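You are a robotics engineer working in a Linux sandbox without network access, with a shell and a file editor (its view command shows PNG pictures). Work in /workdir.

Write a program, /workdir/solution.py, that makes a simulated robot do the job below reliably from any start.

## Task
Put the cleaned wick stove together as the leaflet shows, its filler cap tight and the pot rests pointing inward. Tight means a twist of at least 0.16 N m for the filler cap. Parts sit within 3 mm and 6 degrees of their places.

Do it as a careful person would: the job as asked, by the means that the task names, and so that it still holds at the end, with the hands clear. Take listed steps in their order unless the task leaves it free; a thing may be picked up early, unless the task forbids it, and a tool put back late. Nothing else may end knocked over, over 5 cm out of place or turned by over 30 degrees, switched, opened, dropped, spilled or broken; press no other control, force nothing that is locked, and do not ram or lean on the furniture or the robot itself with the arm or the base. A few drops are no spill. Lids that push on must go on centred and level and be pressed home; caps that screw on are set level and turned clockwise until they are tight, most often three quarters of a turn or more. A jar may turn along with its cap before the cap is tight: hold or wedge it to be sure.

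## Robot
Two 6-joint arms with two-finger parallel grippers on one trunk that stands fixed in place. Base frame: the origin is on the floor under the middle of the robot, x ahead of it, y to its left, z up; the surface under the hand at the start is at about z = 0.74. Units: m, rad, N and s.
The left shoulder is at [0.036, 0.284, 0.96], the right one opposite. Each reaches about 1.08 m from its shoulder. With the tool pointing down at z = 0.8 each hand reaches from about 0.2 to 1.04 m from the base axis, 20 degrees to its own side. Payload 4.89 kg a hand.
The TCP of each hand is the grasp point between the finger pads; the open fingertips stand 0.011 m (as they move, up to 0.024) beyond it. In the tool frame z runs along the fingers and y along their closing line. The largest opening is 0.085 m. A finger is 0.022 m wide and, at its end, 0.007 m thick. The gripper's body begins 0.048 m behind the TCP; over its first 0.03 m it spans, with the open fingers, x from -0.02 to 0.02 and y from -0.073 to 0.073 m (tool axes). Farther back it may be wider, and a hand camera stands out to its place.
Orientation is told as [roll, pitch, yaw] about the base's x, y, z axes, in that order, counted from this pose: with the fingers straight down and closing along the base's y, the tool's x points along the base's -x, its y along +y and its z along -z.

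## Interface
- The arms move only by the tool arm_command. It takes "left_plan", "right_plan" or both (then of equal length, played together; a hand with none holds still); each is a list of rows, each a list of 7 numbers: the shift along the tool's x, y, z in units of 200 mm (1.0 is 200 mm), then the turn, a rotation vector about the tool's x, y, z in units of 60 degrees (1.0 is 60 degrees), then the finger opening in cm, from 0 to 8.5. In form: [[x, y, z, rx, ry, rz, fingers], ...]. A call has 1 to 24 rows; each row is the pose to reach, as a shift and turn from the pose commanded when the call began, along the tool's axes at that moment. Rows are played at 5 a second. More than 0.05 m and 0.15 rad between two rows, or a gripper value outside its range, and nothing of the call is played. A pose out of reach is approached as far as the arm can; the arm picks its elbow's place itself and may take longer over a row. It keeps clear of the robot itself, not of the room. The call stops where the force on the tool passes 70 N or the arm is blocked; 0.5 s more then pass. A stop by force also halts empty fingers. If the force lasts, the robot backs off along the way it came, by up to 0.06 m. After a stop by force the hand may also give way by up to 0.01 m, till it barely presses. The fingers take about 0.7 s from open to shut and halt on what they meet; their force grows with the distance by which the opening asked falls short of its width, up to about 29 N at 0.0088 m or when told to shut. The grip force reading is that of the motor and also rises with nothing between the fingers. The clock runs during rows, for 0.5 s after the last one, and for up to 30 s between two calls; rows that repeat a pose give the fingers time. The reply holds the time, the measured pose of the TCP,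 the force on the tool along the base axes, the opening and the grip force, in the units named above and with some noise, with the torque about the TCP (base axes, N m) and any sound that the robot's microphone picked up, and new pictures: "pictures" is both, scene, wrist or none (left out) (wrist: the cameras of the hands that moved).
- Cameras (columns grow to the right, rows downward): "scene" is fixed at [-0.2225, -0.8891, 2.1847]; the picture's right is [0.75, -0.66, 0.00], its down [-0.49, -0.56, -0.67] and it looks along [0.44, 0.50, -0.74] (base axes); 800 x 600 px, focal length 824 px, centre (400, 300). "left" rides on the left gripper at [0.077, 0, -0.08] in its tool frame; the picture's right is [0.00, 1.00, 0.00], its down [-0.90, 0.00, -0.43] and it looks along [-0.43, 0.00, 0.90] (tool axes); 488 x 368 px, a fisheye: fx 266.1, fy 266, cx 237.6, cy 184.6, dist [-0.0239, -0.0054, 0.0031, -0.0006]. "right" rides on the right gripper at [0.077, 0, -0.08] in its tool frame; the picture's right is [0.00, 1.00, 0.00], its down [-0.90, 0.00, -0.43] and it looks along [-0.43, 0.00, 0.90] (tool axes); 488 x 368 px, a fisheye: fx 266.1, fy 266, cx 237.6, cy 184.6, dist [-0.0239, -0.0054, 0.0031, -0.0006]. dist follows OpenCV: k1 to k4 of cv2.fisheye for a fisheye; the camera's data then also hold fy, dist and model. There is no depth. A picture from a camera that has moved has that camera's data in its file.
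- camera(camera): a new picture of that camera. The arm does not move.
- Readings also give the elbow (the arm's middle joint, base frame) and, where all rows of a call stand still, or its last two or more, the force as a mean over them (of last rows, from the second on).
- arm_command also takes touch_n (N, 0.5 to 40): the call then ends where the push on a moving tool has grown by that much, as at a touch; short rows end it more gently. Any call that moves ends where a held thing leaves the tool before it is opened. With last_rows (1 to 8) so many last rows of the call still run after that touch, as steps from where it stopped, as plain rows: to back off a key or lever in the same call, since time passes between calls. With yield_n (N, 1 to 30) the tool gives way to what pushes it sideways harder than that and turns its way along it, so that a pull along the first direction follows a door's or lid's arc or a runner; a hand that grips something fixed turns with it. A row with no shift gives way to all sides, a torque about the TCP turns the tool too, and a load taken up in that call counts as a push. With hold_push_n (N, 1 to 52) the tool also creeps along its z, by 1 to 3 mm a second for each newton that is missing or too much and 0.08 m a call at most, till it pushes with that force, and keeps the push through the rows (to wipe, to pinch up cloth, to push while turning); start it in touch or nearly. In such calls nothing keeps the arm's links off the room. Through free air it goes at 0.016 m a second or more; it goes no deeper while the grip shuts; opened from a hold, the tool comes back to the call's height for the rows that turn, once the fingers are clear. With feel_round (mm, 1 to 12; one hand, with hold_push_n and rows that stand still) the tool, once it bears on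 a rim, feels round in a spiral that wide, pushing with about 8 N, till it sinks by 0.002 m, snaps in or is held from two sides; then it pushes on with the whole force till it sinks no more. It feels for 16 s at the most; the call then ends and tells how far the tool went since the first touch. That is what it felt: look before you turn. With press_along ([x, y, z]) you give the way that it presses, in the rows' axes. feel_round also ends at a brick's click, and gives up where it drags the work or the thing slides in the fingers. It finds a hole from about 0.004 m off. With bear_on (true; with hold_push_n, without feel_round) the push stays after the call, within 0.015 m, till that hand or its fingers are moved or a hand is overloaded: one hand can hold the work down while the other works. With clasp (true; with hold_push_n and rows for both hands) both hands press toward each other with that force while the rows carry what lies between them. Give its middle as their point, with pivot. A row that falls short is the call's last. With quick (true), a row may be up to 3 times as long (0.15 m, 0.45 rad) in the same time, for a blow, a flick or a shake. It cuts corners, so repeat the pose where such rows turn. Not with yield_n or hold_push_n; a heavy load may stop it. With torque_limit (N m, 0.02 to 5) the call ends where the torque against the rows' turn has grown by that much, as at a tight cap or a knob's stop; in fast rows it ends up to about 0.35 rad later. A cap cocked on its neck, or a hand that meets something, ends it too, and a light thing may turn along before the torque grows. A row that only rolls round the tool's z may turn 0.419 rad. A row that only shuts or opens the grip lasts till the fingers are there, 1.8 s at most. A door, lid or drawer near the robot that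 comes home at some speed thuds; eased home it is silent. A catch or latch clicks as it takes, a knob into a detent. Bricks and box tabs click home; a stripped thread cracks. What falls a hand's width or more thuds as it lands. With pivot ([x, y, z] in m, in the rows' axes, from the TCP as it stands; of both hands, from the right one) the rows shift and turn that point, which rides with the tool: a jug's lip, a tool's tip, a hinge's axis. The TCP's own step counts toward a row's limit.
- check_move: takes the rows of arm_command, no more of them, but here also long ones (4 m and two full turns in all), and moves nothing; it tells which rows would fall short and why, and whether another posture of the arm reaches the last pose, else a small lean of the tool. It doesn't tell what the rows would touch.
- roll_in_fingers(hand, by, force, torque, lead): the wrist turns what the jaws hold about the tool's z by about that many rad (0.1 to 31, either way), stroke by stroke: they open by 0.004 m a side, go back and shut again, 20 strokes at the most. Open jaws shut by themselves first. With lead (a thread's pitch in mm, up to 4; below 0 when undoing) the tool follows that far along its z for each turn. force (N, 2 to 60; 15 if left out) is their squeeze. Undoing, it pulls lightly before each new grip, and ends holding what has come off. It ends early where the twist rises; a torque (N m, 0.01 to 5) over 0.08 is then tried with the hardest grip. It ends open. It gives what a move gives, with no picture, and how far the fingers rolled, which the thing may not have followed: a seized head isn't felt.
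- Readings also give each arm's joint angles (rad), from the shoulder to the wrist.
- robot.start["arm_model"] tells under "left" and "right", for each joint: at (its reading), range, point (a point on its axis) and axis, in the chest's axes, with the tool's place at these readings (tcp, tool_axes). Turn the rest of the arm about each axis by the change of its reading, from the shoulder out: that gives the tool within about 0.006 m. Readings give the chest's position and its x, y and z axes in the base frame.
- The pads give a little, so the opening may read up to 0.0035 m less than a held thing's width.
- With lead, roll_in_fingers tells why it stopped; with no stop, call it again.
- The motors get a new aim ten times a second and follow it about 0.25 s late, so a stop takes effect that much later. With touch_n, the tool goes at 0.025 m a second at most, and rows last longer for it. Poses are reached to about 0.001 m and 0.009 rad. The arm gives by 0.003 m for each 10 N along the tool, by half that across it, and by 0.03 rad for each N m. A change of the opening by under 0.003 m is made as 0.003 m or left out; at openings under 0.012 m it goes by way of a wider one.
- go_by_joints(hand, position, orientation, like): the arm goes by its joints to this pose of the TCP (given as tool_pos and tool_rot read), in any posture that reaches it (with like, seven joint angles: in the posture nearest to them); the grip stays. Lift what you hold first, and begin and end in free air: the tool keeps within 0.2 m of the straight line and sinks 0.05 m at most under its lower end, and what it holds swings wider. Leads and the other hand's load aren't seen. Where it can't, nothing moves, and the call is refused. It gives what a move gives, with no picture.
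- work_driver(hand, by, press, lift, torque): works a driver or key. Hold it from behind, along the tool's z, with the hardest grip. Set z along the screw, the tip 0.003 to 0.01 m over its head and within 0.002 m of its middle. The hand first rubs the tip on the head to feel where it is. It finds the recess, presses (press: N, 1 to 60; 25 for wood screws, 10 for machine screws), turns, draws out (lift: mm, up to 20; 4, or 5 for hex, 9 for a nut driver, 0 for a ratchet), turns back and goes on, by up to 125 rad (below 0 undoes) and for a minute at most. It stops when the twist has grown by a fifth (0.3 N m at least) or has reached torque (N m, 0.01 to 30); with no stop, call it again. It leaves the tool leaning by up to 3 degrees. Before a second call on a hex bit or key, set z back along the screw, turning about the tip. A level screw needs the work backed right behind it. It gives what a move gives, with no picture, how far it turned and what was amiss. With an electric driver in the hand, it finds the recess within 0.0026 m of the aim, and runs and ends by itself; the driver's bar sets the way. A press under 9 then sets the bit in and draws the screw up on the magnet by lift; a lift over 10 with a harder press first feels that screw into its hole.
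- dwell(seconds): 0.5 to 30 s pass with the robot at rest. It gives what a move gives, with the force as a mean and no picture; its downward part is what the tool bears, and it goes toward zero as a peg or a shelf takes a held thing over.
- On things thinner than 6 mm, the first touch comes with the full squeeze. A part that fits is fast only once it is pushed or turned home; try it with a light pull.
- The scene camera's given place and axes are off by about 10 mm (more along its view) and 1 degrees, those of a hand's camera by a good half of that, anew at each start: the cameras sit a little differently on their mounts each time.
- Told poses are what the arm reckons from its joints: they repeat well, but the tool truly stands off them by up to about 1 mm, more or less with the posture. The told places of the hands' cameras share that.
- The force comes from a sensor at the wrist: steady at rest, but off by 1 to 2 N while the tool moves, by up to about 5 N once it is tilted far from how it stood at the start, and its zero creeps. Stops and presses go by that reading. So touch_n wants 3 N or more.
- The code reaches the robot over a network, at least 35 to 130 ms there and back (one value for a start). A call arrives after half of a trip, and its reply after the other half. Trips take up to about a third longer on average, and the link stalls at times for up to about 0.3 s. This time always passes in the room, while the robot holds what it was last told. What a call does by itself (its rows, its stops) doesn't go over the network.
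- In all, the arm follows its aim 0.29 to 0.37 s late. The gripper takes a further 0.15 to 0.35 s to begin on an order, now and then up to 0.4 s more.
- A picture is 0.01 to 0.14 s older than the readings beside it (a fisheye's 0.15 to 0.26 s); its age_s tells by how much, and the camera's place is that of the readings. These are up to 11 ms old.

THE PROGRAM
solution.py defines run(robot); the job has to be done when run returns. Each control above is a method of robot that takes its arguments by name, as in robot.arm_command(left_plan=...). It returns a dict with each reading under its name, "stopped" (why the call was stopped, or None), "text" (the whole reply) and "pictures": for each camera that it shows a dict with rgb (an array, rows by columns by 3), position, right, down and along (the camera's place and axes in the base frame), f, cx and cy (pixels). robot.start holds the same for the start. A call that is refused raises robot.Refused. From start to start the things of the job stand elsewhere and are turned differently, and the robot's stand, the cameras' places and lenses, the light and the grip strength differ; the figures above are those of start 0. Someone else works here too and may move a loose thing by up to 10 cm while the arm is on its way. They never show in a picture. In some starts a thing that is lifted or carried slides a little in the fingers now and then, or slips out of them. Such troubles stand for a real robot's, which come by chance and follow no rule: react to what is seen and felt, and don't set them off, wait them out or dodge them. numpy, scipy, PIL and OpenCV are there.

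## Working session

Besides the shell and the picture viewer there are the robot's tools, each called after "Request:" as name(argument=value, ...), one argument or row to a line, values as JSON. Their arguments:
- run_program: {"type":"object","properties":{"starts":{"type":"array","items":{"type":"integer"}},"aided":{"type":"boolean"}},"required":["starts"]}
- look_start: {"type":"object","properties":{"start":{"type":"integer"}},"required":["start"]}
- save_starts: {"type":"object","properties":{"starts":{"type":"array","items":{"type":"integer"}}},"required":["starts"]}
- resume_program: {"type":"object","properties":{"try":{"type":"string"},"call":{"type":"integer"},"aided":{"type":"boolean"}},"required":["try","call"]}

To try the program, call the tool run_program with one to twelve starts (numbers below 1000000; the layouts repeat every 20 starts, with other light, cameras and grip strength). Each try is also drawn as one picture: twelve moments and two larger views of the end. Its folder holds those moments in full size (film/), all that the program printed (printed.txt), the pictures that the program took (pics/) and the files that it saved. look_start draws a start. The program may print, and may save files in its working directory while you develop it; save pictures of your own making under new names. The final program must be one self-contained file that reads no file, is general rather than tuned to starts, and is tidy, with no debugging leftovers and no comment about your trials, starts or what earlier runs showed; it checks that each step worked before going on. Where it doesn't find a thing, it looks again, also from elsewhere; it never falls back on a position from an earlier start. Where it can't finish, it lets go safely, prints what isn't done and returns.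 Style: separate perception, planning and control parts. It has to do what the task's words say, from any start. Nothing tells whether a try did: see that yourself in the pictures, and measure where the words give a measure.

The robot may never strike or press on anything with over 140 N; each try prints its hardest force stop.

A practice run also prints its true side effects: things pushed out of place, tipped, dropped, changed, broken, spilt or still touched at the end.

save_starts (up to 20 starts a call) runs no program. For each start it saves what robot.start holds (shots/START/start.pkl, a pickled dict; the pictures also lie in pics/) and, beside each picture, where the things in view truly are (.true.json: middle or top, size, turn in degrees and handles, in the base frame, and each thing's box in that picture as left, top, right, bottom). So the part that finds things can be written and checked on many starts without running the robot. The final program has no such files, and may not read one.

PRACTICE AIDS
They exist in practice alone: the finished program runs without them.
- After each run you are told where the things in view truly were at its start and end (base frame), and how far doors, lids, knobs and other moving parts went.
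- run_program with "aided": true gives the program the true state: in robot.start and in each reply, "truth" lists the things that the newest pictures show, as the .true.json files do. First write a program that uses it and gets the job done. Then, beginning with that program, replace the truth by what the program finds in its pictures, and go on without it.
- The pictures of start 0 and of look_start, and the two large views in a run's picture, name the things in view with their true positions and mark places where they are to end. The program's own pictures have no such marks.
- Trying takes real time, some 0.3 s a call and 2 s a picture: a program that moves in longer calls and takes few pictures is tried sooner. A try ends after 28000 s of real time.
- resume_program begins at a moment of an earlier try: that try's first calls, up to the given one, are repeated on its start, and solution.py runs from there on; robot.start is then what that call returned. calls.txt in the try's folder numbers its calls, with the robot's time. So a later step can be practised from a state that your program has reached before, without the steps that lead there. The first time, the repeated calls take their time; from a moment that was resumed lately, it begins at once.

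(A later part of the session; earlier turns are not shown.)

```bash
cd /workdir; cmp solution.py runs/030_start439/solution.py && cmp solution.py runs/029_start316/solution.py && echo same; sed -n 1,30p solution.py; echo ...; grep -nE "open\(|pickle|truth|\.load\(|imwrite|TODO|debug|trial|start [0-9]|runs/" solution.py | grep -v "self.load(" ; grep -n "print(" solution.py; grep -nE "^# [A-Z]" solution.py; cat runs/029_start*/printed.txt runs/030_start*/printed.txt | sed 's/ at 0\.[0-9]* N m//' | sort | uniq -c; grep -l Setback runs/029_start*/printed.txt runs/030_start*/printed.txt | wc -l
```

```text
same
"""Puts the wick stove together in the leaflet's order.

Perception fits edge models of the parts to the pictures of the two hand cameras, which are
calibrated on the bare tank. Planning chooses a hand, a grip and a seat for each part, or a spot
on which to stand it up first. Control lowers the parts by feel, tightens the cap by its twist,
checks each result in a picture, and takes stock anew after any setback.
"""
import contextlib
import copy
import functools
import itertools

import cv2
import numpy as np
from scipy.spatial.transform import Rotation

MM = 0.001
DEG = np.pi / 180
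UP = np.array([0.0, 0.0, 1.0])


# ======================================================================================
# Geometry
# ======================================================================================

def frame(position=(0, 0, 0), axes=np.eye(3)):
    pose = np.eye(4)
    pose[:3, :3], pose[:3, 3] = axes, position
    return pose

...
1571:        print(f"The filler cap is tight at {twist:.2f} N m.")
1653:                print(f"Setback: {setback}.")
1704:    print("Not done: " + ", ".join(undone) if undone else "The stove is put together.")
23:# Geometry
142:# The parts and the hand
293:# Perception: matching shapes with pictures
534:# Perception: finding things
667:# Perception: keeping track of the table
858:# Planning: hand poses and paths
937:# Planning: the steps, their grips and their seats
1031:# Planning: who carries what, and where to
1205:# Control: one arm
1300:# Control: the job
      2 Setback: the fingers didn't get the filler cap.
      1 Setback: the fingers didn't get the pot rest.
      1 Setback: the large burner sleeve isn't where it was.
      1 Setback: the large burner sleeve slid in the fingers.
      5 Setback: the part slipped out of the fingers.
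      3 Setback: the pot rest isn't where it was.
      3 Setback: the small burner sleeve isn't where it was.
      1 Setback: the small burner sleeve slid in the fingers.
      1 Setback: the views of the tank don't agree.
     24 The filler cap is tight.
     24 The stove is put together.
10
```

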